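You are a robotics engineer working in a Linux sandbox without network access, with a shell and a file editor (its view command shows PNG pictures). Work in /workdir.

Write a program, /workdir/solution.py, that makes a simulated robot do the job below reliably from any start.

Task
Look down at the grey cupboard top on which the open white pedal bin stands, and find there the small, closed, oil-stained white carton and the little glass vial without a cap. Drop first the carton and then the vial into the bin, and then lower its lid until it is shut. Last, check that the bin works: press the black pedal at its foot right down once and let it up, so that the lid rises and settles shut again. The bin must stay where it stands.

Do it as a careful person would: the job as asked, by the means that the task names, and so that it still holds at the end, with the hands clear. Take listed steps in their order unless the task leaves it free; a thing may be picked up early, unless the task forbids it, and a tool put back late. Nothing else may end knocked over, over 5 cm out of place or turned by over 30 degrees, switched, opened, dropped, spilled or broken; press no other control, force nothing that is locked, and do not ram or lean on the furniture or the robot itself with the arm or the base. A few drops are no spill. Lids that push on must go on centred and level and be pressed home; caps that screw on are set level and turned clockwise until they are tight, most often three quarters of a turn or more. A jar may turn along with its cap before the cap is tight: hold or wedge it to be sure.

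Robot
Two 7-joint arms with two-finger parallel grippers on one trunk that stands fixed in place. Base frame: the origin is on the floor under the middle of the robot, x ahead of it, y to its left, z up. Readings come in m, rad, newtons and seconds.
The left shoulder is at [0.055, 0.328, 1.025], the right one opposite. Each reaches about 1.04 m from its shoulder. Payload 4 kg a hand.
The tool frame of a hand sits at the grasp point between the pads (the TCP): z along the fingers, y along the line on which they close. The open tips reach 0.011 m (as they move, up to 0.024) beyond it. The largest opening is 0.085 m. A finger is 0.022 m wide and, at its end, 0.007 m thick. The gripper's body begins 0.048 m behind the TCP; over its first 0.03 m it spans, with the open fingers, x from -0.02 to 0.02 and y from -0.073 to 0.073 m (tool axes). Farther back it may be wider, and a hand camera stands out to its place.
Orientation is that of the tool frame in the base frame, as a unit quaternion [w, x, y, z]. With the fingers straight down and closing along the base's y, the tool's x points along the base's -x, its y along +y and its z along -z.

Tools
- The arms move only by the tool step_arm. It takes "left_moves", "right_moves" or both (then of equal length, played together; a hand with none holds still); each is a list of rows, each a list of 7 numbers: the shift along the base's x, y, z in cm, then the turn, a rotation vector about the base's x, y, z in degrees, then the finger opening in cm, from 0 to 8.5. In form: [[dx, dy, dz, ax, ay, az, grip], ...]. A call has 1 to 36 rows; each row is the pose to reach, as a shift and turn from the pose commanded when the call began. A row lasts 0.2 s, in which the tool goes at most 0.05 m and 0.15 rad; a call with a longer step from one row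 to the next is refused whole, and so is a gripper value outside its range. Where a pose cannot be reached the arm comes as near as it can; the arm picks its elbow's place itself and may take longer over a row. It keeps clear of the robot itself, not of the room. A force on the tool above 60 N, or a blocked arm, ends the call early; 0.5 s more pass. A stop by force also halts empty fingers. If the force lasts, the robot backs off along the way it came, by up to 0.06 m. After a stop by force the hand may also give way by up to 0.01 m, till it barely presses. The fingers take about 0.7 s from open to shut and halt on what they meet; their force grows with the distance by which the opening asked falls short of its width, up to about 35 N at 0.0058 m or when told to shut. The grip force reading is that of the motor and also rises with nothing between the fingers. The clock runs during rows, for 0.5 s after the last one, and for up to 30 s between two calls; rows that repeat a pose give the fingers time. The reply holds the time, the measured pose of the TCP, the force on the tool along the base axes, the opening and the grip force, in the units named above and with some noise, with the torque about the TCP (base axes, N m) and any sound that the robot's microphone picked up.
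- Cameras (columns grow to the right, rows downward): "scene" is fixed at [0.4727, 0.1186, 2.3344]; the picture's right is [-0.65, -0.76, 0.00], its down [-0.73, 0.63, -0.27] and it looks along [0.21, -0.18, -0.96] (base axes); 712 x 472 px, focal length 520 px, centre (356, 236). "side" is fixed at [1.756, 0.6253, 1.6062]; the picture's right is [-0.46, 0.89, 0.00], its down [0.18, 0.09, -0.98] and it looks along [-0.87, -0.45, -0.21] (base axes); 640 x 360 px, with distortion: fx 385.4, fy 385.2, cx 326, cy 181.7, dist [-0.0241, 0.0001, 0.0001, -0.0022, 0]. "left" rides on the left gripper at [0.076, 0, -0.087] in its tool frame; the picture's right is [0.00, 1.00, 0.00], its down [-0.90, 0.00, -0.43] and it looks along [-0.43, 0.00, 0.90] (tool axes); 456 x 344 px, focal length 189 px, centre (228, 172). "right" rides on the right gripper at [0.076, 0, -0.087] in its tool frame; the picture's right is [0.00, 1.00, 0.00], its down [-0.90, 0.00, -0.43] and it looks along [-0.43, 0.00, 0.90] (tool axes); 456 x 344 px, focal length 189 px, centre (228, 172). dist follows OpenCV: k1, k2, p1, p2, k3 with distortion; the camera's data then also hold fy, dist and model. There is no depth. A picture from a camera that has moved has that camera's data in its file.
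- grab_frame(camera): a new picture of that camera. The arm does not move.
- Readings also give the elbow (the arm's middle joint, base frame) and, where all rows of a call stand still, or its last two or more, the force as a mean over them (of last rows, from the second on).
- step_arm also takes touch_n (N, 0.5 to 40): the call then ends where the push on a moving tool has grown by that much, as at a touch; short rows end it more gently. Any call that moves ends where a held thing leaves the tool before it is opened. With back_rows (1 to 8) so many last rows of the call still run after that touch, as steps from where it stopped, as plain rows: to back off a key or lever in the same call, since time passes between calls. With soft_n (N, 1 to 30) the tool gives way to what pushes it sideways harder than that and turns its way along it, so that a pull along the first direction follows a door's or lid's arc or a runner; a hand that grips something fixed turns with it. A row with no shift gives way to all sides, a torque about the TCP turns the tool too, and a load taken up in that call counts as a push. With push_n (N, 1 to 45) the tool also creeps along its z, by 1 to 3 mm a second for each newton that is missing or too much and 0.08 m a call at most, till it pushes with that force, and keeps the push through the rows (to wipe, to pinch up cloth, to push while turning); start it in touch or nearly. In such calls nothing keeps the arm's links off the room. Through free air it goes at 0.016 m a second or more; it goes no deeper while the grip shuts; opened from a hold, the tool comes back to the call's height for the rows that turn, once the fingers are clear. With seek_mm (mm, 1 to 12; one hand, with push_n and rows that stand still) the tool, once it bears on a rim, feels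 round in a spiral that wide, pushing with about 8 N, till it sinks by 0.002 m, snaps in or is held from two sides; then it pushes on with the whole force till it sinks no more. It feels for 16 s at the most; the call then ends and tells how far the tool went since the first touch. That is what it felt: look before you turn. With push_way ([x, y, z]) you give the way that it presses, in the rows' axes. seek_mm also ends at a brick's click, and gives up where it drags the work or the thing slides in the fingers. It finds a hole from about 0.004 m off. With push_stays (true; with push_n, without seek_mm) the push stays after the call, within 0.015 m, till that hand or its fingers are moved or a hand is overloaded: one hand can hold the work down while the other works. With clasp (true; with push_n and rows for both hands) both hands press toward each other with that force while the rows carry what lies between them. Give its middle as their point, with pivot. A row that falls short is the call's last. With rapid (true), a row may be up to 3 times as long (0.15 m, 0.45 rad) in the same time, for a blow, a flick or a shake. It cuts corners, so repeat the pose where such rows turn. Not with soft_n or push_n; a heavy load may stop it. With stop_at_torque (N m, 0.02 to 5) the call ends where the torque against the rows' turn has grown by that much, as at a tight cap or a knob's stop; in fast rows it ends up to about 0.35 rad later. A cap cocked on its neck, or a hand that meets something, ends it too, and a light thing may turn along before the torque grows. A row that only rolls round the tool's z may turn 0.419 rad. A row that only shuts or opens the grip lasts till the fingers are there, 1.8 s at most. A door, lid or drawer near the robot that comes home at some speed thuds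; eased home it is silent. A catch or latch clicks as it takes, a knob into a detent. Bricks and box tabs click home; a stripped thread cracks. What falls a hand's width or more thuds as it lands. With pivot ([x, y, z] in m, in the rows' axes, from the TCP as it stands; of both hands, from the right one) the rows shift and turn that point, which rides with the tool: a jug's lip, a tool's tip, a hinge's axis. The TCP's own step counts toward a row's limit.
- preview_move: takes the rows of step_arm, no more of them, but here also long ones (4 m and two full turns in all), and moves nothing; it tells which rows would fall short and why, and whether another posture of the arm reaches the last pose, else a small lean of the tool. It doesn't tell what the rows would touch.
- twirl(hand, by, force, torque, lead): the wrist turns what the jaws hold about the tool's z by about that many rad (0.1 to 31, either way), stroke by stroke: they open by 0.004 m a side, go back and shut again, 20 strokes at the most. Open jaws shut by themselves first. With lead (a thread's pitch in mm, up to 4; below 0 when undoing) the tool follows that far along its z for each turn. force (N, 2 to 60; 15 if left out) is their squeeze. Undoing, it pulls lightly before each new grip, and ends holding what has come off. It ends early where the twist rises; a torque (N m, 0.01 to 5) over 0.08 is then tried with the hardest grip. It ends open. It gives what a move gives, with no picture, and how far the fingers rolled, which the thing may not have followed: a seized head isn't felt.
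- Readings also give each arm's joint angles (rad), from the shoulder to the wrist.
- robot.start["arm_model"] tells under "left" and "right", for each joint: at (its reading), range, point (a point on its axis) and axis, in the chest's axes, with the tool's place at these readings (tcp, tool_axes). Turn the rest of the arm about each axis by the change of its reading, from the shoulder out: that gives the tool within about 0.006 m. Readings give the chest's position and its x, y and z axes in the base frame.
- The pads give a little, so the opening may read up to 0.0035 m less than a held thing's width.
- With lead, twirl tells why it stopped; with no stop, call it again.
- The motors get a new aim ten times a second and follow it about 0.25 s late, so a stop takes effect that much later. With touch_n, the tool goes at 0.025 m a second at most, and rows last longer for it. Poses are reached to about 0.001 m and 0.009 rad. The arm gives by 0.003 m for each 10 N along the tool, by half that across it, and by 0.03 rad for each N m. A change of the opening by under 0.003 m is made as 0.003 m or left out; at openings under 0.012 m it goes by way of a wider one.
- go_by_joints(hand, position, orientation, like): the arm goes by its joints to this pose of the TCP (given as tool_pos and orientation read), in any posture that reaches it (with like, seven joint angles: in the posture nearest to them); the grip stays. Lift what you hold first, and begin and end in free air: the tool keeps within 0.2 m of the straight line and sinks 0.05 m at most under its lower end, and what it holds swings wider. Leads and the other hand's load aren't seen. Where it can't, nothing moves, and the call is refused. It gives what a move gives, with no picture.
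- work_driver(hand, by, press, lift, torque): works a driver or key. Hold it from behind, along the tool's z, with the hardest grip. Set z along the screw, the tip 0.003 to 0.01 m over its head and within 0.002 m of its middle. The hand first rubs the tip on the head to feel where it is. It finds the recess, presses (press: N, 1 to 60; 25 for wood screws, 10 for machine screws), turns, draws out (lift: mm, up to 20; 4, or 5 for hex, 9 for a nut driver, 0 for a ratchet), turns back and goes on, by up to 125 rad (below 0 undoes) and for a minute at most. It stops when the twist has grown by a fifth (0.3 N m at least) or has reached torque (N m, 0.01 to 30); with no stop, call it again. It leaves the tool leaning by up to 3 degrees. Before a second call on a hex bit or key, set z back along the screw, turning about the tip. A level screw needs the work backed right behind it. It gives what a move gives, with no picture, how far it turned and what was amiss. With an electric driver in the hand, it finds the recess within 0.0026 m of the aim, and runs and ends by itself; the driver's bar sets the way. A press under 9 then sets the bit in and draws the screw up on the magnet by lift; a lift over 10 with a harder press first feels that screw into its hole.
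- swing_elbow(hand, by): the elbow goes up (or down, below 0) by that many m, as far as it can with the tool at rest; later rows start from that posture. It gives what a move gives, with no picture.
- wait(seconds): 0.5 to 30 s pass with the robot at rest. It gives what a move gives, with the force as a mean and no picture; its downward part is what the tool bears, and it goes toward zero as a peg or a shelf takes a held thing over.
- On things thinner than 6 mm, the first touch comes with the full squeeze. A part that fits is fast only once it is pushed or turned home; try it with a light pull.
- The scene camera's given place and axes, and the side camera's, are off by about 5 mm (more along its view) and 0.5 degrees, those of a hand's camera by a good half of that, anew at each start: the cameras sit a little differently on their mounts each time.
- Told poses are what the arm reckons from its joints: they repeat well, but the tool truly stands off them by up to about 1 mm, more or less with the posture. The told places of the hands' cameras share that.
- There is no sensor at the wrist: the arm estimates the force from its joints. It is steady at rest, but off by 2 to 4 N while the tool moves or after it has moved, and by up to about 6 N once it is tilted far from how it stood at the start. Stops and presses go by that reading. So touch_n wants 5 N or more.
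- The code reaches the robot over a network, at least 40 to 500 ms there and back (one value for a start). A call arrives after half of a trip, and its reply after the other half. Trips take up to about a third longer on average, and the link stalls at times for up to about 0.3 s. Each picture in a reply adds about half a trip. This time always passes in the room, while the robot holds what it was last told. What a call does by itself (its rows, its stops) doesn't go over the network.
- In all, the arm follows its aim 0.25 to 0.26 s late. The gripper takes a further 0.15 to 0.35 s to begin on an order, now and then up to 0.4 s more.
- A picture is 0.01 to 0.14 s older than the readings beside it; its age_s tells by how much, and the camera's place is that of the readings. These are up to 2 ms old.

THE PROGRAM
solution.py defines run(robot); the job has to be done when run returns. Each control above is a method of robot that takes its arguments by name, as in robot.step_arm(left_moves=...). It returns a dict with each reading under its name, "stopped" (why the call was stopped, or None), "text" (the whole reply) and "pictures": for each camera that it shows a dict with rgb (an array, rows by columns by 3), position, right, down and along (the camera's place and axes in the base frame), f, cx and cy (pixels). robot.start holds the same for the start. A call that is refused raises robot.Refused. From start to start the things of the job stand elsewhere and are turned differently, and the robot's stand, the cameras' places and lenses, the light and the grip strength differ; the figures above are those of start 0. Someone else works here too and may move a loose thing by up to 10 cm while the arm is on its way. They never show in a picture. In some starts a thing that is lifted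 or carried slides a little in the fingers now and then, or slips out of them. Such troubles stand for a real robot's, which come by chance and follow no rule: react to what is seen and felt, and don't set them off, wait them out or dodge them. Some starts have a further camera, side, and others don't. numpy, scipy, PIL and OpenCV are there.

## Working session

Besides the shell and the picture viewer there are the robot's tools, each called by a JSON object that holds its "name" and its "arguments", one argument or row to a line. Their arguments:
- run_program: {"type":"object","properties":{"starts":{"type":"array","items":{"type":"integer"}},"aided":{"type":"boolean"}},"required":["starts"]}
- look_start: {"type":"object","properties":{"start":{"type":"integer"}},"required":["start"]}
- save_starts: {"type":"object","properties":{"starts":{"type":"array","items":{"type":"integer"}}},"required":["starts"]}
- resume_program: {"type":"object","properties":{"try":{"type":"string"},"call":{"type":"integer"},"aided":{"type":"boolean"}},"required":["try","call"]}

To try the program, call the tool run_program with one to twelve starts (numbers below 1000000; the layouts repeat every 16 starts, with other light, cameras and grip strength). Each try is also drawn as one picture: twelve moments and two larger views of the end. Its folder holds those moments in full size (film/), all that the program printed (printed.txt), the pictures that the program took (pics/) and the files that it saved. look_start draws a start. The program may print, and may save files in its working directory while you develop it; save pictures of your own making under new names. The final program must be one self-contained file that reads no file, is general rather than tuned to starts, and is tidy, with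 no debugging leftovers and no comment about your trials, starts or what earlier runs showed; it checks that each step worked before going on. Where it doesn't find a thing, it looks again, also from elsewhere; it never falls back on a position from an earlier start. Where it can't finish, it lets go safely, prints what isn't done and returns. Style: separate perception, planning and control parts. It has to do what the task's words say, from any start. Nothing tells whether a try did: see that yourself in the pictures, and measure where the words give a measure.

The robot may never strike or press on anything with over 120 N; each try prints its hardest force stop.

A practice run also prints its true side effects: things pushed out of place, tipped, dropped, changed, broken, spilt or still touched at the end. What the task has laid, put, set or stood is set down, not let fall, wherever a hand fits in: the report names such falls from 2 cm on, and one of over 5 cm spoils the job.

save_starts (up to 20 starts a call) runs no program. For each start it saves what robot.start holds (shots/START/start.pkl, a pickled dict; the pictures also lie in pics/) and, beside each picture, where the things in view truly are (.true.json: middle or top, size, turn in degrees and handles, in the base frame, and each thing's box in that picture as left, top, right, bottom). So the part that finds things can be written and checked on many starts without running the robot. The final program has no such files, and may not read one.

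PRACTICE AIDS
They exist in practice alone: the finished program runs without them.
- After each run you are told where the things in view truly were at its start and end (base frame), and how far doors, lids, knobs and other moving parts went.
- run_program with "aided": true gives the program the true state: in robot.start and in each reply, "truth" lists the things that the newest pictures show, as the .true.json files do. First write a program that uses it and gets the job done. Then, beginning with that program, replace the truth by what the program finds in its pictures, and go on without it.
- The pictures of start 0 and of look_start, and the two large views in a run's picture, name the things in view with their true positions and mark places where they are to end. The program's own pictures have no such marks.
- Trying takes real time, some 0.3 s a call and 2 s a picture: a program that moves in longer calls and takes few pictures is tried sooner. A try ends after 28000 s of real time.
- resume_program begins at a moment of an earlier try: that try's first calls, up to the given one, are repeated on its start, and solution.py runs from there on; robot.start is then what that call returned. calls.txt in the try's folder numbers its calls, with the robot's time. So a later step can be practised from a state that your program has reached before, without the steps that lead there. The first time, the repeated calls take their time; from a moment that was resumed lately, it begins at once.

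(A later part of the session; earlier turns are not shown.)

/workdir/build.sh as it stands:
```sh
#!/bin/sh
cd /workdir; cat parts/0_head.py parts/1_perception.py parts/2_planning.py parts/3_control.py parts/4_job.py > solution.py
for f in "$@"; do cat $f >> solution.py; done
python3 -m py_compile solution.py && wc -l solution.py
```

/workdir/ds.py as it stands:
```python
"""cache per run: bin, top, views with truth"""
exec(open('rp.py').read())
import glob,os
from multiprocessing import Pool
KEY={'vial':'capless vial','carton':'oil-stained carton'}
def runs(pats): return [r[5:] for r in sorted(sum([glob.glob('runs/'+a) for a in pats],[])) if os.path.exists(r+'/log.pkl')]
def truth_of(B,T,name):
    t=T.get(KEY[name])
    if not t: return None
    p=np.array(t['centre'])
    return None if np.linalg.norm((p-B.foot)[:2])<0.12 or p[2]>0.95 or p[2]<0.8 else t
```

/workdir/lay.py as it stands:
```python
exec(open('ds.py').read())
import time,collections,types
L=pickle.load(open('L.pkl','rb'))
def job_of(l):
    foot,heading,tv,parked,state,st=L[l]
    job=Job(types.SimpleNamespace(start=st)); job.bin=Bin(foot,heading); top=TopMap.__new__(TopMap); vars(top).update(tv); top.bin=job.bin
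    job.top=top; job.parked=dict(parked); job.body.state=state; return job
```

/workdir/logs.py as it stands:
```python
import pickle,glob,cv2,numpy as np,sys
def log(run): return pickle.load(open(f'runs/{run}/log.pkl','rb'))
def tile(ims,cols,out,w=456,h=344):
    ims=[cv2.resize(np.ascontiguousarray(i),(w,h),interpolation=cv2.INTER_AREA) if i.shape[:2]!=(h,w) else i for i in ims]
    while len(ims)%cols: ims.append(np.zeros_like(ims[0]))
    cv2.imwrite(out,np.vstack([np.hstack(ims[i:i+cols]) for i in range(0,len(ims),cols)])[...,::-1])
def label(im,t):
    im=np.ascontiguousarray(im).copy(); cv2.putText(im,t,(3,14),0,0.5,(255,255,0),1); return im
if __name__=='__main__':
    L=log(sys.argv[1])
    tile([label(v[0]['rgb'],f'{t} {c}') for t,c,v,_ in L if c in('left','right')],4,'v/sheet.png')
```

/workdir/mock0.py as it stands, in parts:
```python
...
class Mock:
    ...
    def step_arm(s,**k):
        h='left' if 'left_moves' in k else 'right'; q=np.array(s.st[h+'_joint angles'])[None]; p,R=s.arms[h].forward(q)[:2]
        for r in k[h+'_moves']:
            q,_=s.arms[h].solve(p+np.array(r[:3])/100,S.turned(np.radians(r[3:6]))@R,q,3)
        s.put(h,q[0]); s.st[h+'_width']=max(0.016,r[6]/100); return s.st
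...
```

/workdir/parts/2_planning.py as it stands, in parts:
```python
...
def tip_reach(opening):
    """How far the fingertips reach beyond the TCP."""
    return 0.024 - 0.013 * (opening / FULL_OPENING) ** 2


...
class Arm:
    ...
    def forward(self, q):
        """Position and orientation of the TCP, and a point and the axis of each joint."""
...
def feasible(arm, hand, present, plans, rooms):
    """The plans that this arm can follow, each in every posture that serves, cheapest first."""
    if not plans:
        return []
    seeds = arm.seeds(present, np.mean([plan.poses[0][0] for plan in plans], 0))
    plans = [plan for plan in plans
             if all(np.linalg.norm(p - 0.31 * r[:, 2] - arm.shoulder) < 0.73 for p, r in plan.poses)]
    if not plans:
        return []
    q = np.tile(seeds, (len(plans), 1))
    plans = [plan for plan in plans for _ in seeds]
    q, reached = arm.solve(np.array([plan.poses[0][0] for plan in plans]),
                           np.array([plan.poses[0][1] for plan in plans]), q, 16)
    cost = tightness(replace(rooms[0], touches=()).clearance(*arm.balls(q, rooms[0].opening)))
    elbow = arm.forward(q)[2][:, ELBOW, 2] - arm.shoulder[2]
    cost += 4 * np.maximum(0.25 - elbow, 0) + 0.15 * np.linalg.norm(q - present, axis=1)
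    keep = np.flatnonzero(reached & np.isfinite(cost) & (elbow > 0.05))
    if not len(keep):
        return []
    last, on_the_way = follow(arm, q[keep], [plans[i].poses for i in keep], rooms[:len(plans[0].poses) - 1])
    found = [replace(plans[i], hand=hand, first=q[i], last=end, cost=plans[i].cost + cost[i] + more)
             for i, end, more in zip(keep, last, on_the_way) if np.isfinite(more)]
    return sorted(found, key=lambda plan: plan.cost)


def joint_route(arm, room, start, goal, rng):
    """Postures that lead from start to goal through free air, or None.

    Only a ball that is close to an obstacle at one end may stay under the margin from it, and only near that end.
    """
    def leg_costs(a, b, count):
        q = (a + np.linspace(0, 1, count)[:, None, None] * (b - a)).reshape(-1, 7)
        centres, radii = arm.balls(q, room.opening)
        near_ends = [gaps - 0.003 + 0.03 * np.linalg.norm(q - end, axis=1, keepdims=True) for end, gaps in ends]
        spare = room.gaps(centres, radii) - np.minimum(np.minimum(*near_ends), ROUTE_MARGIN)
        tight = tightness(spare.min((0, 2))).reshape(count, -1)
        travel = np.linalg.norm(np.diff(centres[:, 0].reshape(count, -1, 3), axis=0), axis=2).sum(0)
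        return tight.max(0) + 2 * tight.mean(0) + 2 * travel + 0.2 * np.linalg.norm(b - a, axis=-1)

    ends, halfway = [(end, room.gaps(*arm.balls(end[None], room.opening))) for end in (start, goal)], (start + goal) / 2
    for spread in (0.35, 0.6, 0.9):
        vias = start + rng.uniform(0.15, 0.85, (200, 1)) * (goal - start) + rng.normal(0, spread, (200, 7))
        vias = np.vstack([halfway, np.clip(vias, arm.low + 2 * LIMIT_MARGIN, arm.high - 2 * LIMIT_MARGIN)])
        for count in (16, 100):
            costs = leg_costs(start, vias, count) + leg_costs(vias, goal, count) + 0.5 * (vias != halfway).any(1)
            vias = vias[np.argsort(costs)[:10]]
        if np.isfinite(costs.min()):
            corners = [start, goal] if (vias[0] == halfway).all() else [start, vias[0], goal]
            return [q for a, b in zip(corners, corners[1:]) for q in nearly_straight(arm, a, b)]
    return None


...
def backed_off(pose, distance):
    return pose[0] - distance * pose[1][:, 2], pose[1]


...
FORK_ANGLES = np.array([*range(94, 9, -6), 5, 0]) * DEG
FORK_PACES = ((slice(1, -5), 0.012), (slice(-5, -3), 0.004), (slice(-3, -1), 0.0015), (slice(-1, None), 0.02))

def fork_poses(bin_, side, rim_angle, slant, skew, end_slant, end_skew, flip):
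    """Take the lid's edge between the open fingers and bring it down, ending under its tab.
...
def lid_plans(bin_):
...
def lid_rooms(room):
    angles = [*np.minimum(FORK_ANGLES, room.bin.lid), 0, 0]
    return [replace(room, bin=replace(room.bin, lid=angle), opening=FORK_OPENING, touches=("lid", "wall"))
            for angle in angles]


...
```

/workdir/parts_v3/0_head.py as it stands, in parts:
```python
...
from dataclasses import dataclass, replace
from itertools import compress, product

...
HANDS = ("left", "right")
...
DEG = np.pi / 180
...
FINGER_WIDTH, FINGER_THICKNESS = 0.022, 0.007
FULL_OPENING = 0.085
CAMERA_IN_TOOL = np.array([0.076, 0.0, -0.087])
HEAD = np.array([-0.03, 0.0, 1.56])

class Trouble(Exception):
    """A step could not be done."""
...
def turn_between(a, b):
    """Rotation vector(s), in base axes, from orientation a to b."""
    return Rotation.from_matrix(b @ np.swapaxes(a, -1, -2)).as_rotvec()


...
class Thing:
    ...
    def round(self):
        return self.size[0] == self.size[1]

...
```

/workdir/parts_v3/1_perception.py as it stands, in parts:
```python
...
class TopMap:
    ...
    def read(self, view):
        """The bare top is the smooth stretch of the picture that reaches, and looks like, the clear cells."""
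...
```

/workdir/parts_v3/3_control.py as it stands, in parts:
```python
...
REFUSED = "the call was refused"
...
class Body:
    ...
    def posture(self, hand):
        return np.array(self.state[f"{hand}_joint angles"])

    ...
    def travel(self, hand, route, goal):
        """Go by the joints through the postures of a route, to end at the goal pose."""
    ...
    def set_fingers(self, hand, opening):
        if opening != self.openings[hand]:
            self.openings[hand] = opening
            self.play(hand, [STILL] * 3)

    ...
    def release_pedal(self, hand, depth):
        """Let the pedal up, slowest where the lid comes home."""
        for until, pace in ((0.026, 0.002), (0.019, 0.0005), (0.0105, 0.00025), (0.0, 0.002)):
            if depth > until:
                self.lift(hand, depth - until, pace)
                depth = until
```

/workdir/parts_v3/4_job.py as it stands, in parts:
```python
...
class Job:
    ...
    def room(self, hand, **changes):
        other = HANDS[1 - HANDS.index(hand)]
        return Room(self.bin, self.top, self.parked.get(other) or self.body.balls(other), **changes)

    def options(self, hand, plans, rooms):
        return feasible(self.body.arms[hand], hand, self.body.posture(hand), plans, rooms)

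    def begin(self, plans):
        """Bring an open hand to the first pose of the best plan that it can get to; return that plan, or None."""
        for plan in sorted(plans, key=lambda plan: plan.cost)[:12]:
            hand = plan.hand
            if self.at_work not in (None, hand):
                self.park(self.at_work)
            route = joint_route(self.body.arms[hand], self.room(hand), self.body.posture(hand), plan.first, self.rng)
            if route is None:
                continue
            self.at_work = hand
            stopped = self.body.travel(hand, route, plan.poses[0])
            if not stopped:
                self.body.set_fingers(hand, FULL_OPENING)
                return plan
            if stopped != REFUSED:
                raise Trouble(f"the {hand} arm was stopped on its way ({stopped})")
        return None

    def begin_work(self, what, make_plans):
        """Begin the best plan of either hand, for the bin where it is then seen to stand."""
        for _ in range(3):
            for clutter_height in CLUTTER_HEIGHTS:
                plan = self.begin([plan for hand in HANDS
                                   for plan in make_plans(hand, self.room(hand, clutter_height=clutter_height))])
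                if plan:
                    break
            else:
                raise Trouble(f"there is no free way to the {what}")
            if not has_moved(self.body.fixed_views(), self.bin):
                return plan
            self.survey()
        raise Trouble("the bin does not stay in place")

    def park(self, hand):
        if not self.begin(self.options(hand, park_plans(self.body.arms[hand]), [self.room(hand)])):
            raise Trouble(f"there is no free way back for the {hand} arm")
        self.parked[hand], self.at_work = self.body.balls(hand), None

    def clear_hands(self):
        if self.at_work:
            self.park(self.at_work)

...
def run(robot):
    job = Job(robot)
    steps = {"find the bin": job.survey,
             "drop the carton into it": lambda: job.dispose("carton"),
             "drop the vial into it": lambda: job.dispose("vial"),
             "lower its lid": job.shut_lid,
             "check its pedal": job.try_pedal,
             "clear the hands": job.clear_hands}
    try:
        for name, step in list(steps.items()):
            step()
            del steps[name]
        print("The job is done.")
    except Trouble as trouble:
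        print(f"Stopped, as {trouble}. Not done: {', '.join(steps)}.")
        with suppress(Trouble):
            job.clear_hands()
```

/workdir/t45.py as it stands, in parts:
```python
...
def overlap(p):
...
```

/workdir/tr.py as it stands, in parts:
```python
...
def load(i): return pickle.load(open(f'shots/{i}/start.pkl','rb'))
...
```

```bash
cd /workdir; ./build.sh tail.py; cat rp.py | head -40; cat > t51.py <<'E'
exec(open('lay.py').read())
import sys
def one(l):
    job=job_of(l); out=['layout %d bin %s %.0f'%(l,np.round(job.bin.foot,3),job.bin.heading/DEG)]
    plans=sorted([p for h in HANDS for p in job.options(h,lid_plans(job.bin),lid_rooms(job.room(h)))],key=lambda p:p.cost)
    seen=[]
    for i,p in enumerate(plans):
        key=(p.hand,tuple(np.round(p.poses[0][0],2)),tuple(np.round(p.poses[0][1][:,2],2)))
        if key in seen: continue
        seen.append(key)
        pts=job.body.arms[p.hand].forward(p.first[None])[2][0]
        if len(seen)<(20 if l==13 else 4): out.append('  %d %s %.2f %s %s wrist %s q2 %.2f'%(i,p.hand,p.cost,np.round(p.poses[0][0],2),np.round(p.poses[0][1][:,2],2),np.round(pts[5],2),p.first[1]))
    out.append('  n=%d distinct=%d'%(len(plans),len(seen)))
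    return '\n'.join(out)
with Pool(8) as P: print('\n'.join(P.map(one,range(16))))
E
nproc; time python3 t51.py
```

```text
1657 solution.py
"""replay a run offline with the current parts; collects (call index, camera, view, truth) and the job"""
import sys,io,contextlib,pickle
from replay import *
from logs import tile,label
for f in ('0_head','1_perception','2_planning','3_control','4_job'): exec(compile(open(f'parts/{f}.py').read(),f,'exec'))
np.set_printoptions(precision=3,suppress=True,linewidth=200)
def rgb(v): return np.clip(np.exp(v.colour)-25,0,255).astype(np.uint8)
def views_of(run):
    """all views after the survey, made with the survey's calibration"""
    R=Replay(run); job=Job(R)
    import os
    c=f'runs/{run}/cache.pkl'
    if os.path.exists(c): job.bin,job.body.camera_offsets,n=pickle.load(open(c,'rb'))
    else:
        job.survey(); n=R.i; pickle.dump((job.bin,job.body.camera_offsets,n),open(c,'wb'))
    b=job.body; b.state=R.start; out=[]; T={t['name']:t for t in R.start.get('truth',[])}
    aided=bool(T)
    if not aided:
        from tr import truth
        T=truth(int(run.split('start')[1])%16)
    for i,(m,k,x) in enumerate(R.calls):
        if x is None: continue
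        if not aided and m=='step_arm':
            g=(k.get('left_moves') or k.get('right_moves'))[0][6]
            if g<4.0: T={a:b for a,b in T.items() if a!=('oil-stained carton' if g>0 else 'capless vial')}
        now={t['name']:t for t in x.get('truth',[])}; T={**T,**now}
        if m=='grab_frame':
            R.i=i; out.append((i+1,k['camera'],b.view(k['camera']),T,now))
        else: b.state=x
    sv=[o for o in out if o[0]<=n]
    hands=[o[2] for o in sv[4 if len(b.fixed_cameras)==2 else 3:] if o[1] in HANDS]
    top=TopMap(job.bin,[[o[2] for o in sv if o[1]=='scene'][-1]]+hands[1:3]+hands[4:6])
    return job.bin,top,[o for o in out if o[0]>n],sv
def crop(v,p,half=0.05,size=150):
    u=v.project(p); r=half/v.pixel_size(p); s=size/(2*r)
    return cv2.warpAffine(rgb(v),np.array([[s,0,size/2-s*u[0]],[0,s,size/2-s*u[1]]]),(size,size),flags=cv2.INTER_CUBIC)
2
layout 0 bin [ 0.693 -0.02   0.858] 136
  0 right 0.26 [ 0.66 -0.27  1.42] [ 0.61  0.67 -0.42] wrist [ 0.47 -0.48  1.55] q2 0.75
  2 right 0.30 [ 0.65 -0.27  1.38] [ 0.61  0.67 -0.42] wrist [ 0.46 -0.48  1.51] q2 0.68
  18 right 0.51 [ 0.65 -0.27  1.38] [ 0.7   0.71 -0.  ] wrist [ 0.43 -0.49  1.38] q2 0.40
  n=411 distinct=19
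layout 1 bin [ 0.682 -0.362  0.859] 135
  0 right 1.16 [ 0.62 -0.59  1.37] [ 0.86  0.5  -0.02] wrist [ 0.36 -0.74  1.38] q2 0.49
  1 right 1.18 [ 0.62 -0.59  1.33] [ 0.86  0.5  -0.02] wrist [ 0.35 -0.74  1.34] q2 0.50
  7 right 1.24 [ 0.62 -0.58  1.33] [0.84 0.45 0.31] wrist [ 0.36 -0.72  1.24] q2 0.59
  n=469 distinct=15
layout 2 bin [0.636 0.079 0.859] 135
  0 right 0.39 [ 0.59 -0.17  1.38] [ 0.63  0.66 -0.42] wrist [ 0.4  -0.38  1.51] q2 0.63
  1 right 0.39 [ 0.6  -0.17  1.43] [ 0.63  0.66 -0.42] wrist [ 0.41 -0.37  1.56] q2 0.57
  24 right 1.10 [ 0.59 -0.17  1.38] [ 0.71  0.7  -0.  ] wrist [ 0.37 -0.39  1.38] q2 0.21
  n=300 distinct=20
layout 3 bin [ 0.682 -0.075  0.859] 134
  0 right 0.27 [ 0.65 -0.32  1.42] [ 0.63  0.66 -0.42] wrist [ 0.45 -0.53  1.55] q2 0.66
  1 right 0.30 [ 0.64 -0.33  1.38] [ 0.63  0.66 -0.42] wrist [ 0.44 -0.53  1.51] q2 0.70
  17 right 0.50 [ 0.64 -0.33  1.38] [ 0.71  0.7  -0.  ] wrist [ 0.42 -0.54  1.38] q2 0.41
  n=445 distinct=16
layout 4 bin [ 0.682 -0.016  0.861] 134
  0 right 0.28 [ 0.65 -0.26  1.43] [ 0.63  0.65 -0.42] wrist [ 0.45 -0.47  1.56] q2 0.59
  1 right 0.31 [ 0.64 -0.27  1.38] [ 0.63  0.65 -0.42] wrist [ 0.44 -0.47  1.51] q2 0.62
  18 right 0.53 [ 0.64 -0.27  1.38] [ 0.71  0.7  -0.  ] wrist [ 0.41 -0.48  1.38] q2 0.34
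  n=395 distinct=20
layout 5 bin [ 0.667 -0.223  0.86 ] 168
  0 right 2.11 [ 0.71 -0.42  1.37] [ 0.67  0.74 -0.03] wrist [ 0.5  -0.65  1.38] q2 0.68
  1 right 2.14 [ 0.71 -0.42  1.34] [ 0.67  0.74 -0.03] wrist [ 0.5  -0.65  1.35] q2 0.69
  15 right 2.29 [ 0.71 -0.42  1.33] [0.68 0.68 0.26] wrist [ 0.5  -0.63  1.25] q2 0.68
  n=175 distinct=7
layout 6 bin [ 0.68  -0.097  0.86 ] 134
  0 right 0.22 [ 0.64 -0.34  1.43] [ 0.63  0.65 -0.42] wrist [ 0.44 -0.55  1.56] q2 0.44
  8 right 0.28 [ 0.63 -0.35  1.38] [ 0.63  0.65 -0.42] wrist [ 0.44 -0.55  1.51] q2 0.38
  25 right 0.36 [ 0.63 -0.35  1.38] [ 0.72  0.69 -0.  ] wrist [ 0.41 -0.56  1.38] q2 0.27
  n=492 distinct=16
layout 7 bin [0.655 0.079 0.859] 135
  0 right 0.40 [ 0.61 -0.17  1.38] [ 0.62  0.66 -0.42] wrist [ 0.42 -0.38  1.51] q2 0.64
  1 right 0.41 [ 0.62 -0.17  1.43] [ 0.62  0.66 -0.42] wrist [ 0.43 -0.37  1.56] q2 0.58
  24 right 1.12 [ 0.61 -0.17  1.38] [ 0.71  0.71 -0.  ] wrist [ 0.39 -0.39  1.38] q2 0.20
  n=336 distinct=21
layout 8 bin [ 0.679 -0.072  0.862] 134
  0 right 0.27 [ 0.64 -0.32  1.43] [ 0.63  0.65 -0.42] wrist [ 0.45 -0.52  1.56] q2 0.64
  1 right 0.29 [ 0.63 -0.32  1.38] [ 0.63  0.65 -0.42] wrist [ 0.44 -0.53  1.51] q2 0.68
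  16 right 0.50 [ 0.63 -0.32  1.38] [ 0.72  0.7  -0.  ] wrist [ 0.41 -0.54  1.38] q2 0.39
  n=427 distinct=15
layout 9 bin [ 0.662 -0.021  0.859] 134
  0 right 0.21 [ 0.62 -0.27  1.42] [ 0.63  0.65 -0.42] wrist [ 0.43 -0.47  1.55] q2 0.30
  4 right 0.28 [ 0.62 -0.27  1.38] [ 0.63  0.65 -0.42] wrist [ 0.42 -0.47  1.51] q2 0.25
  11 right 0.37 [ 0.61 -0.27  1.38] [ 0.72  0.7  -0.  ] wrist [ 0.39 -0.49  1.38] q2 0.15
  n=386 distinct=17
layout 10 bin [ 0.682 -0.011  0.859] 135
  0 right 0.28 [ 0.65 -0.26  1.42] [ 0.62  0.66 -0.42] wrist [ 0.46 -0.46  1.55] q2 0.60
  1 right 0.31 [ 0.64 -0.26  1.38] [ 0.62  0.66 -0.42] wrist [ 0.45 -0.47  1.51] q2 0.63
  19 right 0.53 [ 0.64 -0.26  1.38] [ 0.71  0.71 -0.  ] wrist [ 0.42 -0.48  1.38] q2 0.35
  n=392 distinct=20
layout 11 bin [ 0.705 -0.379  0.86 ] 91
  0 right 0.22 [ 0.51 -0.53  1.43] [ 0.91  0.04 -0.42] wrist [ 0.23 -0.54  1.56] q2 -0.35
  3 right 0.31 [ 0.5  -0.53  1.38] [ 0.91  0.04 -0.42] wrist [ 0.22 -0.54  1.51] q2 -0.45
  21 right 0.58 [ 0.5  -0.53  1.38] [ 1.    0.01 -0.  ] wrist [ 0.19 -0.53  1.38] q2 -0.18
  n=463 distinct=16
layout 12 bin [ 0.681 -0.045  0.86 ] 135
  0 right 0.28 [ 0.64 -0.29  1.43] [ 0.62  0.66 -0.42] wrist [ 0.45 -0.5   1.56] q2 0.62
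  1 right 0.30 [ 0.64 -0.3   1.38] [ 0.62  0.66 -0.42] wrist [ 0.44 -0.5   1.51] q2 0.66
  14 right 0.52 [ 0.63 -0.3   1.38] [ 0.71  0.7  -0.  ] wrist [ 0.41 -0.51  1.38] q2 0.37
  n=416 distinct=16
layout 13 bin [0.712 0.28  0.86 ] 136
  0 left 0.59 [0.67 0.03 1.34] [0.67 0.66 0.34] wrist [ 0.47 -0.17  1.23] q2 0.94
  2 left 0.76 [0.66 0.03 1.29] [0.67 0.66 0.34] wrist [ 0.46 -0.18  1.19] q2 0.94
  32 left 1.36 [0.66 0.06 1.33] [0.83 0.45 0.31] wrist [ 0.4  -0.08  1.24] q2 0.63
  38 left 1.44 [0.65 0.05 1.37] [ 0.86  0.51 -0.02] wrist [ 0.39 -0.1   1.38] q2 0.60
  46 left 1.49 [0.66 0.02 1.33] [ 0.7   0.72 -0.  ] wrist [ 0.45 -0.2   1.33] q2 0.99
  52 left 1.50 [0.65 0.05 1.34] [ 0.86  0.51 -0.02] wrist [ 0.38 -0.11  1.34] q2 0.61
  53 left 1.50 [0.65 0.06 1.29] [0.83 0.45 0.31] wrist [ 0.39 -0.08  1.2 ] q2 0.67
  119 left 2.09 [0.65 0.09 1.39] [ 0.89  0.23 -0.4 ] wrist [0.37 0.02 1.51] q2 0.42
  122 left 2.15 [0.64 0.09 1.37] [ 0.96  0.27 -0.03] wrist [0.35 0.01 1.38] q2 0.33
  138 left 2.25 [0.64 0.09 1.34] [ 0.96  0.27 -0.03] wrist [0.34 0.   1.35] q2 0.37
  139 left 2.25 [0.64 0.09 1.3 ] [0.94 0.22 0.26] wrist [0.35 0.03 1.22] q2 0.44
  140 left 2.25 [0.66 0.1  1.42] [ 0.89  0.23 -0.4 ] wrist [0.38 0.03 1.54] q2 0.43
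  162 left 2.34 [0.64 0.09 1.33] [0.94 0.22 0.26] wrist [0.35 0.02 1.25] q2 0.39
  n=463 distinct=13
layout 14 bin [ 0.722 -0.071  0.858] 135
  0 right 0.24 [ 0.68 -0.32  1.38] [ 0.62  0.66 -0.42] wrist [ 0.48 -0.53  1.51] q2 0.55
  5 right 0.32 [ 0.68 -0.32  1.38] [ 0.71  0.7  -0.  ] wrist [ 0.46 -0.54  1.38] q2 0.49
  11 right 0.35 [ 0.67 -0.33  1.33] [ 0.71  0.7  -0.  ] wrist [ 0.45 -0.55  1.33] q2 0.53
  n=471 distinct=18
layout 15 bin [0.63  0.135 0.86 ] 136
  0 right 0.40 [ 0.59 -0.12  1.38] [ 0.61  0.67 -0.42] wrist [ 0.4  -0.32  1.51] q2 0.23
  1 right 0.41 [ 0.6  -0.11  1.43] [ 0.61  0.67 -0.42] wrist [ 0.41 -0.32  1.56] q2 0.32
  5 right 1.23 [ 0.58 -0.08  1.42] [ 0.78  0.47 -0.43] wrist [ 0.34 -0.23  1.55] q2 0.06
  n=449 distinct=24
real	2m21.883s
user	4m19.490s
sys	0m16.964s
```

```bash
cd /workdir; python3 - <<'E'
import re
p='parts/4_job.py'; s=open(p).read()
old=s[s.index('    def begin(self, plans):'):s.index('    def begin_work(')]
new='''    def begin(self, plans):
        """Bring an open hand to the first pose of the best plan that it can get to; return that plan, or None."""
        for plan in islice(in_varied_order(plans), 12):
            hand = plan.hand
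            if self.at_work not in (None, hand):
                self.park(self.at_work)
            route = joint_route(self.body.arms[hand], self.room(hand), self.body.posture(hand), plan.first, self.rng)
            if route is None:
                continue
            self.at_work = hand
            stopped = self.body.travel(hand, route, plan.poses[0])
            if not stopped:
                self.body.set_fingers(hand, FULL_OPENING)
                return plan
            if stopped != REFUSED:
                raise Trouble(f"the {hand} arm was stopped on its way ({stopped})")
        return None

'''
s=s.replace(old,new)
old=s[s.index('    except Trouble as trouble:\n        print(f"Stopped'):]
new='''    except Trouble as trouble:
        with suppress(Trouble):
            job.clear_hands()
            del steps["clear the hands"]
        print(f"Stopped, as {trouble}. Not done: {', '.join(steps)}.")
'''
s=s.replace(old,new)
open(p,'w').write(s)
p='parts/0_head.py'; s=open(p).read()
s=s.replace('from itertools import compress, product','from itertools import compress, islice, product'); open(p,'w').write(s)
p='parts/2_planning.py'; s=open(p).read()
s=s.replace('''def joint_route(arm''','''def in_varied_order(plans):
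    """Yield the cheapest plan first, and each time put off those that begin with the wrist in the same place."""
    costs = np.array([plan.cost for plan in plans])
    wrists = np.array([backed_off(plan.poses[0], WRIST_TO_TCP)[0] for plan in plans])
    for _ in plans:
        best = costs.argmin()
        yield plans[best]
        costs += np.linalg.norm(wrists - wrists[best], axis=1) < 0.06
        costs[best] = np.inf


def joint_route(arm''')
s=s.replace("np.linalg.norm(p - 0.31 * r[:, 2] - arm.shoulder) < 0.73","np.linalg.norm(p - WRIST_TO_TCP * r[:, 2] - arm.shoulder) < 0.73")
open(p,'w').write(s)
p='parts/0_head.py'; s=open(p).read()
s=s.replace('FULL_OPENING = 0.085\n','FULL_OPENING = 0.085\nWRIST_TO_TCP = 0.31\n'); open(p,'w').write(s)
E
./build.sh tail.py; cat runs/038_start225/printed.txt; cat > t52.py <<'E'
exec(open('ds.py').read())
st,log=pickle.load(open(sys.argv[1]+'/log.pkl','rb'))
a,b=int(sys.argv[2]),int(sys.argv[3])
for i,(n,k,x) in enumerate(log):
    if a<=i+1<=b and x:
        h='right' if 'right_moves' in k or k.get('hand')=='right' else 'left'
        rows=k.get(h+'_moves') or []
        lid=[t for t in x.get('truth',[]) if t['name']=='pedal bin lid']
        print(i+1,n,len(rows),x.get('clock'),x.get(h+'_tool_pos'),x.get(h+'_contact_force'),x.get('heard'),x.get('stopped'),lid and {k:v for k,v in lid[0].items() if k in('centre','turned_to','angle','value','turn')})
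E
python3 t52.py runs/038_start225 86 104
```

```text
1670 solution.py
bin 0.683 -0.361 0.860 135.4; #34 carton 0.608 -0.112 165 0.87(6); #42 c r 0.7 o74 t0 l0; near 0.85 0.83 ; grip 18N; [59 thud] #68 vial 0.619 -0.712 0 0.74(6); #71 v r 1.3 o52 t24 l0; near 0.75 0.79 ; grip 34N; [82 thud] unseen; #91 l r 1.2; [96 thud] #109 p r 1.7; [112 click] The job is done.
86 step_arm 3 204.8 [0.5928, -0.3559, 1.2822] [1.4, 0.8, 0.2] None None {'centre': [0.785, -0.465, 1.334]}
87 grab_frame 0 None None None None None {'centre': [0.785, -0.465, 1.334]}
88 go_by_joints 0 219.2 [0.5826, -0.5468, 1.3241] [2.8, 1.6, -2.4] None None {'centre': [0.785, -0.465, 1.334]}
89 go_by_joints 0 221.9 [0.6251, -0.5856, 1.3721] [0.6, 3.1, -1.7] None None {'centre': [0.785, -0.465, 1.334]}
90 grab_frame 0 None None None None None {'centre': [0.785, -0.465, 1.334]}
91 grab_frame 0 None None None None None {'centre': [0.785, -0.465, 1.334]}
92 step_arm 3 224.1 [0.6251, -0.5853, 1.3722] [0.6, 3.3, -1.6] None None {'centre': [0.785, -0.465, 1.334]}
93 step_arm 36 231.9 [0.6301, -0.4001, 1.3881] [1.6, 2.3, 0.2] None None {'centre': [0.713, -0.393, 1.308]}
94 step_arm 20 236.5 [0.5919, -0.2771, 1.3136] [4.1, 2.6, -1.0] None None {'centre': [0.685, -0.365, 1.256]}
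95 step_arm 16 240.3 [0.5816, -0.2662, 1.2647] [3.3, 3.0, -1.2] None None {'centre': [0.68, -0.36, 1.233]}
96 step_arm 31 247.1 [0.5782, -0.2653, 1.2235] [3.6, 2.5, 1.0] thud None {'centre': [0.679, -0.359, 1.223]}
97 step_arm 6 248.9 [0.4912, -0.2483, 1.2417] [4.9, 1.2, -0.9] None None {'centre': [0.679, -0.359, 1.223]}
98 grab_frame 0 None None None None None {'centre': [0.679, -0.359, 1.223]}
99 grab_frame 0 None None None None None {'centre': [0.679, -0.359, 1.223]}
100 go_by_joints 0 251.6 [0.4895, -0.4184, 1.2935] [4.3, 1.7, -0.9] None None {'centre': [0.679, -0.359, 1.223]}
101 go_by_joints 0 253.5 [0.4312, -0.525, 1.2927] [3.7, 2.8, -0.2] None None {'centre': [0.679, -0.359, 1.223]}
102 go_by_joints 0 256.4 [0.3495, -0.5348, 1.3246] [2.6, -0.7, 1.0] None None {'centre': [0.679, -0.359, 1.223]}
103 step_arm 3 258.0 [0.3495, -0.5348, 1.3246] [2.7, -0.8, 0.9] None None {'centre': [0.679, -0.359, 1.223]}
104 grab_frame 0 None None None None None {'centre': [0.679, -0.359, 1.223]}
```

```bash
cd /workdir; cat t45.py; for s in 210 224 229 231 235 239; do cat runs/038_start$s/printed.txt; done; ls runs/038_start225/film
```

```text
exec(open('lay.py').read())
B=Bin(np.array([0.68,0,0.86]),180*DEG)
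g=np.arange(-0.2,0.2,0.001); X,Y=np.meshgrid(g,g,indexing='ij'); M=(np.hypot(X,Y)<BIN_RADIUS)|((X>0)&(X<BIN_RADIUS+TAB_LENGTH)&(np.abs(Y)<TAB_WIDTH/2)); Dp=ndimage.distance_transform_edt(M)
def overlap(p):
    P=fork_poses(B,1,*(np.array(p)*DEG),1)[1:-2]; out=[]; wall=9
    for leg,(a,b) in enumerate(zip(P,P[1:])):
        for s in (0.5,1):
            at=a[0]+s*(b[0]-a[0]); rot=turned(s*turn_between(a[1],b[1]))@a[1]; an=FORK_ANGLES[leg]+s*(FORK_ANGLES[leg+1]-FORK_ANGLES[leg])
            m,o,n=B.lid_frame(an); res=[]
            for sg in (-1,1):
                c=at+np.array([(x,sg*FORK_OPENING/2,tip_reach(FORK_OPENING)-z) for x in (-0.011,0,0.011) for z in np.arange(0,0.04,0.004)])@rot.T-m
                d=Dp[np.clip(np.rint((c@o+0.2)/0.001).astype(int),0,399),np.clip(np.rint((c@B.across+0.2)/0.001).astype(int),0,399)]
                res.append((d.max(),(c@n)[d>0].max() if d.any() else 0))
            out.append((an/DEG,res[0][0],res[0][1]*1000,res[1][0]))
            tips=at+np.array([(x,-(FORK_OPENING/2+y),tip_reach(FORK_OPENING)) for x in (-0.011,0.011) for y in (0,0.007)])@rot.T
            wall=min(wall,B.wall_distance(tips).min())
    o=np.array(out); lo=o[o[:,0]<75]
    return 'low%2.0f@%2.0f up%2.0f h%+.0f w%.0f'%(lo[:,1].min(),lo[lo[:,1].argmin(),0],o[o[:,0]>58][:,3].min(),o[-1,2],1000*wall)
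for rim,sl,sk in ((90,0,0),(90,25,0),(90,-20,30),(65,0,15)):
    print(rim,sl,sk)
    for es in (35,55,80,105): print('  ',es,' | '.join(overlap((rim,sl,sk,es,ek)) for ek in (-24,-12,0,12,22)))
bin 0.638 0.080 0.859 136.4; #30 carton 0.583 0.475 150 0.71(6); #33 c l 0.6 o74 t0 l0; near 0.67 0.70 ; grip 22N; [50 thud] #59 vial 0.592 -0.209 0 0.78(6); #66 v r 1.7 o52 t0 l0; near 0.70 0.79 ; grip 42N; [77 thud] #92 l r 0.4; #111 p l 1.7; [114 click] The job is done.
bin 0.694 -0.020 0.861 135.1; #29 carton 0.619 0.298 50 0.78(6); #32 c l 1.4 o74 t0 l0; near 0.84 0.83 ; grip 20N; [49 thud] #60 vial 0.653 -0.381 0 0.73(6); #63 v r 2.0 o52 t24 l0; near 0.78 0.83 ; grip 38N; [74 thud] unseen; #83 l r 0.2; #106 p l 1.8; [109 click] [117 thud] The job is done.
bin 0.669 -0.222 0.860 166.7; #30 carton 0.558 0.076 143 0.83(6); #33 c r 1.3 o74 t12 l0; near 0.86 0.85 ; grip 13N; [50 thud] #59 vial 0.637 -0.514 0 0.77(6); #62 v r 0.6 o52 t12 l0; near 0.83 0.62 ; grip 25N; [73 thud, thud] unseen; #82 l r 2.0; #99 p r 1.8; [102 click] [110 thud] The job is done.
bin 0.655 0.079 0.861 134.3; #30 carton 0.628 0.341 150 0.84(6); #33 c l 0.7 o74 t12 l0; near 0.84 0.84 ; grip 16N; [50 thud] #61 vial 0.639 -0.135 0 0.71(6); #64 v r 2.2 o52 t12 l0; near 0.78 0.73 ; grip 31N; [75 thud] #90 l r 0.4; #109 p l 1.7; [112 click] The job is done.
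bin 0.704 -0.379 0.861 90.1; #30 carton 0.879 -0.131 117 0.80(6); #34 c r 4.4 o0 t42 l0; near 0.78 0.83 ; [40 row 8 (right hand): the force on the tool changed ] DRAG-158 30N; #47 carton 0.813 -0.158 117 0.84(2); #50 c r 7.9 o74 t31 l20; near 0.80 0.58 ; grip 32N; [69 thud] #78 vial 0.506 -0.472 0 0.72(6); #81 v r 0.8 o52 t12 l0; near 0.82 0.78 ; grip 36N; [92 thud] #101 l r 0.3; #118 p r 2.0; [122 click] [129 thud] The job is done.
bin 0.631 0.137 0.860 135.3; #31 carton 0.551 0.416 37 0.86(6); #34 c l 0.8 o74 t0 l0; near 0.86 0.87 ; grip 13N; [51 thud] #60 vial 0.585 -0.144 0 0.73(6); #63 v l 1.5 o52 t24 l0; near 0.80 0.85 ; grip 23N; [74 thud, thud] #85 l r 0.4; #104 p l 1.7; [107 click] The job is done.
00_0s.png
01_12s.png
02_35s.png
03_53s.png
04_98s.png
05_118s.png
06_146s.png
07_175s.png
08_219s.png
09_249s.png
10_280s.png
11_307s.png
```

```bash
cd /workdir; cat > t53.py <<'E'
exec(open('t45.py').read().split('for rim,sl,sk')[0])
st,log=pickle.load(open('runs/038_start225/log.pkl','rb'))
Bt=Bin(np.array([0.683,-0.361,0.860]),135.4*DEG)
from scipy.spatial.transform import Rotation as Ro
def pose(x,h='right'):
    w,a,b,c=x[h+'_orientation']; return np.array(x[h+'_tool_pos']),Ro.from_quat([a,b,c,w]).as_matrix()
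p95=pose(log[94][2]); p89=pose(log[88][2])
best=[]
for pr in product((1, -1), (90, 65), (0, 25, -20), (0, 15, 30), (35, 55, 80), (-24, -12, 0, 15), (1, -1)):
    P=fork_poses(Bt,pr[0],*(np.array(pr[1:6])*DEG),pr[6])
    e=np.linalg.norm(P[-4][0]-p95[0])+np.linalg.norm(P[0][0]-p89[0])+0.1*np.linalg.norm(turn_between(P[-4][1],p95[1]))
    best.append((e,pr))
best.sort(); print(best[:2]); pr=best[0][1]; print(overlap(pr[1:6]))
T={t['name']:t for t in st['truth']}
for k,v in T.items():
    if 'bin' in k: print(k,{a:b for a,b in v.items() if a!='box'})
for i in (93,94,95):
    at,rot=pose(log[i][2])
    for sg in (1,-1):
        c=at+np.array([(x,sg*FORK_OPENING/2,tip_reach(FORK_OPENING)-z) for x in (-0.011,0.011) for z in (0,0.03)])@rot.T-Bt.foot
        print(i+1,sg,np.round(np.stack([c@Bt.front,c@Bt.across,c[:,2]],1),4).tolist())
    print([t for t in log[i][2]['truth'] if t['name']=='pedal bin lid'])
E
python3 t53.py
```

```text
[(np.float64(0.001433867918492953), (1, 65, 0, 15, 55, -12, 1)), (np.float64(0.015136706492451973), (1, 90, 25, 15, 55, -12, 1))]
low16@37 up23 h-1 w5
pedal bin lid {'name': 'pedal bin lid', 'centre': [0.785, -0.465, 1.334], 'handles': [[0.783, -0.463, 1.47]], 'moves': 'turns', 'axis': [0.71, 0.71, 0.0], 'pivot': [0.768, -0.448, 1.209], 'now': 94.0, 'shut_open': [0.0, 94.0]}
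pedal bin {'name': 'pedal bin', 'centre': [0.68, -0.36, 1.032], 'size': [0.25, 0.25, 0.345], 'yaw': -135.0, 'tilt': 0, 'foot_top_z': [0.86, 1.205]}
94 1 [[0.0917, 0.0004, 0.4767], [0.113, 0.0172, 0.4894], [0.1038, -0.0176, 0.4801], [0.1252, -0.0009, 0.4928]]
94 -1 [[0.1221, 0.0091, 0.4142], [0.1435, 0.0259, 0.427], [0.1342, -0.0089, 0.4176], [0.1556, 0.0078, 0.4304]]
[{'name': 'pedal bin lid', 'centre': [0.685, -0.365, 1.256], 'handles': [[0.59, -0.27, 1.281]], 'moves': 'turns', 'axis': [0.71, 0.71, 0.0], 'pivot': [0.768, -0.448, 1.209], 'now': 15.5, 'shut_open': [0.0, 94.0]}]
95 1 [[0.1118, 0.0002, 0.4336], [0.1352, 0.017, 0.4418], [0.1243, -0.0179, 0.4347], [0.1477, -0.001, 0.4429]]
95 -1 [[0.1295, 0.0082, 0.3664], [0.1529, 0.0251, 0.3746], [0.1421, -0.0098, 0.3675], [0.1655, 0.007, 0.3757]]
[{'name': 'pedal bin lid', 'centre': [0.68, -0.36, 1.233], 'handles': [[0.584, -0.264, 1.231]], 'moves': 'turns', 'axis': [0.71, 0.71, 0.0], 'pivot': [0.768, -0.448, 1.209], 'now': 4.5, 'shut_open': [0.0, 94.0]}]
96 1 [[0.1172, 0.0015, 0.3944], [0.1411, 0.0184, 0.4009], [0.1299, -0.0165, 0.3944], [0.1538, 0.0005, 0.4009]]
96 -1 [[0.1295, 0.0102, 0.326], [0.1534, 0.0271, 0.3325], [0.1423, -0.0078, 0.3261], [0.1661, 0.0092, 0.3325]]
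[{'name': 'pedal bin lid', 'centre': [0.679, -0.359, 1.223], 'handles': [[0.583, -0.263, 1.211]], 'moves': 'turns', 'axis': [0.71, 0.71, 0.0], 'pivot': [0.768, -0.448, 1.209], 'now': -0.0, 'shut_open': [0.0, 94.0]}]
```

```bash
cd /workdir; python3 - <<'E'
import pickle
st,log=pickle.load(open('runs/038_start225/log.pkl','rb'))
rows=log[95][1]['right_moves']
open('solution.py','w').write('''import numpy as np
rows=np.array(%r)
def run(robot):
    prev=np.zeros(7)
    for i in range(0,len(rows)-1,2):
        r=rows[i:i+2].copy(); r[:,:6]-=prev[:6]; prev=rows[i+1]
        x=robot.step_arm(right_moves=r.tolist())
        lid=[t for t in x['truth'] if t['name']=='pedal bin lid']
        print(i,x['right_tool_pos'],x['right_contact_force'],x.get('heard'),lid[0]['now'])
'''%rows)
E
```

```text
(no output)
```

{"name": "resume_program", "arguments": {
  "try": "038_start225",
  "call": 95,
  "aided": true
}}

```text
start 225: the program ran to its end; ended at 255 s after 15 calls; force stops 0; side effects: none; picture: runs/042_start225/film.png
truly, at the start (base frame, m): oil-stained carton middle [0.606, -0.112, 0.88], turned 74.0 degrees; capless vial middle [0.619, -0.713, 0.877], turned -113.0 degrees; pedal bin lid middle [0.785, -0.465, 1.334], turned to 94.0 degrees (shut 0.0, open 94.0); pedal middle [0.574, -0.254, 0.899], turned to -0.0 degrees (shut 0.0, open 6.0); pedal bin middle [0.68, -0.36, 1.032], turned -135.0 degrees; carton lid middle [0.606, -0.112, 0.902], turned to -0.0 degrees (shut 0.0, open 165.0)
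truly, at the end (base frame, m): oil-stained carton middle [0.694, -0.344, 0.904], turned 73.0 degrees; capless vial middle [0.728, -0.399, 0.891], turned -1.0 degrees; pedal bin lid middle [0.679, -0.359, 1.223], turned to -0.0 degrees (shut 0.0, open 94.0); pedal middle [0.574, -0.254, 0.899], turned to -0.0 degrees (shut 0.0, open 6.0); pedal bin middle [0.68, -0.36, 1.032], turned -135.0 degrees; carton lid middle [0.694, -0.344, 0.926], turned to -0.0 degrees (shut 0.0, open 165.0); roll of bin bags middle [0.869, -0.29, 0.886], turned -86.0 degrees
truly, parts that move: pedal bin lid turns from 0 (shut) to 94 (open) degrees: 94 at the start, -0 to 94 on the way, -0 at the end; pedal turns from 0 (shut) to 6 (open) degrees: -0 at the start, -0 to -0 on the way, -0 at the end; carton lid turns from 0 (shut) to 165 (open) degrees: -0 at the start, -0 to 1.4 on the way, -0 at the end; sample box lid turns from 0 (shut) to 115 (open) degrees: -0 at the start, -0 to -0 on the way, -0 at the end
0 [0.5809, -0.2665, 1.2623] [1.9, 4.3, -0.3] None 4.0
2 [0.5808, -0.266, 1.2592] [3.2, 2.7, -0.9] None 3.3
4 [0.5805, -0.2658, 1.2563] [2.5, 2.5, -0.1] None 2.7
6 [0.5798, -0.266, 1.2534] [2.9, 2.8, -0.4] None 2.0
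8 [0.5797, -0.2657, 1.2507] [3.1, 2.2, 0.0] None 1.5
10 [0.5792, -0.2648, 1.2465] [2.4, 3.3, -1.3] None 0.6
12 [0.5787, -0.2648, 1.2453] [2.1, 1.6, -0.2] None 0.3
14 [0.5781, -0.2649, 1.2427] [2.4, 1.5, 1.1] None -0.0
16 [0.5783, -0.2648, 1.24] [2.7, 1.6, 1.0] None -0.0
18 [0.5782, -0.2648, 1.2366] [3.4, 2.2, 1.3] None -0.0
20 [0.5778, -0.2641, 1.2342] [2.4, 1.8, 0.0] None -0.0
22 [0.5779, -0.2645, 1.2306] [3.2, 1.7, -0.3] None -0.0
24 [0.5779, -0.2646, 1.2284] [4.9, 2.6, 0.3] None -0.0
26 [0.5779, -0.2647, 1.226] [4.5, 2.4, 0.8] None -0.0
28 [0.578, -0.2645, 1.2225] [3.9, 2.5, -0.6] None -0.0
```

```bash
cd /workdir; cat > t54.py <<'E'
exec(open('ds.py').read())
for r in runs(['038*','030*']):
    st,log=pickle.load(open('runs/'+r+'/log.pkl','rb'))
    c=[i for i,(n,k,x) in enumerate(log) if x and n=='step_arm' and k.get('touch_n')==30]
    if not c: continue
    out=[]
    for i in range(c[0],min(c[-1]+9,len(log))):
        n,k,x=log[i]
        if n!='step_arm': continue
        h='right' if 'right_moves' in k else 'left'
        lid=[t['now'] for t in x.get('truth',[]) if t['name']=='pedal bin lid']
        out.append('%d:%.1f%s%s'%(len(k[h+'_moves']),1000*(x[h+'_tool_pos'][2]-log[c[0]-1][2][h+'_tool_pos'][2]),' L%.0f'%lid[0] if lid else '',' '+x['heard'] if x.get('heard') else ''))
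    print(r,' | '.join(out[:-1]))
E
python3 t54.py
```

```text
038_start210 14:-34.5 L54 click | 2:-39.4 L67 | 2:-40.6 L68 | 2:-40.7 L68 | 14:-22.2 L24 | 14:-13.8 L4 | 34:-10.0 L-0 | 6:0.9 L-0
038_start224 14:-33.2 L52 click | 2:-38.4 L65 | 2:-39.7 L68 | 2:-39.8 L68 | 14:-20.2 L22 | 14:-12.3 L2 | 34:-10.1 L-0 thud | 6:1.1 L-0
038_start225 14:-33.9 L53 click | 2:-39.6 L67 | 2:-40.4 L68 | 2:-40.5 L68 | 14:-21.9 L23 | 14:-13.5 L4 | 34:-10.8 L-0 | 6:-0.1 L-0
038_start229 14:-35.3 L55 click | 2:-39.8 L67 | 2:-40.5 L68 | 2:-40.6 L68 | 14:-22.2 L24 | 14:-13.8 L4 | 34:-9.8 L-0 thud | 6:0.2 L-0
038_start231 14:-34.1 L51 click | 2:-39.8 L65 | 2:-41.3 L68 | 2:-41.4 L68 | 14:-21.7 L21 | 14:-13.5 L2 | 34:-10.5 L-0 | 6:0.3 L-0
038_start235 14:-29.9 L39 | 2:-35.9 L53 click | 2:-41.9 L68 | 2:-42.2 L68 | 2:-42.3 L68 | 16:-19.4 L13 | 14:-13.6 L-0 thud | 34:-10.5 L-0 | 6:0.6 L-0
038_start239 14:-35.1 L56 click | 2:-40.2 L68 | 2:-40.3 L68 | 2:-40.5 L68 | 14:-22.5 L26 | 14:-14.3 L6 | 34:-10.5 L-0 | 6:0.2 L-0
```

```bash
cd /workdir; python3 - <<'E'
p='parts/2_planning.py'; s=open(p).read()
s=s.replace("(slice(-3, -1), 0.0015), (slice(-1, None), 0.02))","(slice(-3, -1), 0.001), (slice(-1, None), 0.02))"); open(p,'w').write(s)
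p='parts/3_control.py'; s=open(p).read()
s=s.replace("((0.026, 0.002), (0.019, 0.0005), (0.0105, 0.00025), (0.0, 0.002))","((0.026, 0.002), (0.021, 0.0005), (0.0158, 0.00015), (0.0106, 0.00015), (0.0, 0.002))"); open(p,'w').write(s)
E
./build.sh tail.py; awk 'length>120' solution.py | head -5
```

```text
1670 solution.py
            if n!='grab_frame' and (x.get('stopped') or x.get('heard')): (x.get('stopped') or 'crack' in x['heard'] or not QUIET) and print('[%d%s %s]'%(len(s.log),' '+x['stopped'][11:60] if x.get('stopped') else '',x.get('heard') or ''),end=' ')
def _t(x): return None if x is None else '%.3f %.3f %.0f%s'%(*x.foot[:2],x.yaw/DEG,'' if x.size in (CARTON_SIZE,VIAL_SIZE) else ' ALT')
    r=_find(name,top,reading,0.1); SC.append('/'.join('%.2f'%s for _,s in r[:3]) or '-'); return [e for e in r if e[1]>=least]
_wrap(Job,'begin_work',lambda s,r,w,m:_p(_n(s),w[0],r.hand[0],'%.1f o%.0f t%.0f l%.0f'%(r.cost,1000*r.opening,np.arccos(-r.poses[0][1][2,2])/DEG,np.arcsin(abs(r.poses[0][1][2,1]))/DEG) if w in ('carton','vial') else '%.1f'%r.cost))
_wrap(Job,'take_hold',lambda s,r,p,*a:_p('grip' if r else 'NOGRIP' if p.opening else 'DRAG%.0f'%(azimuth_of(p.poses[4][0]-p.poses[3][0])/DEG),'%.0fN'%s.body.state[p.hand+'_grasp_force']))
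```

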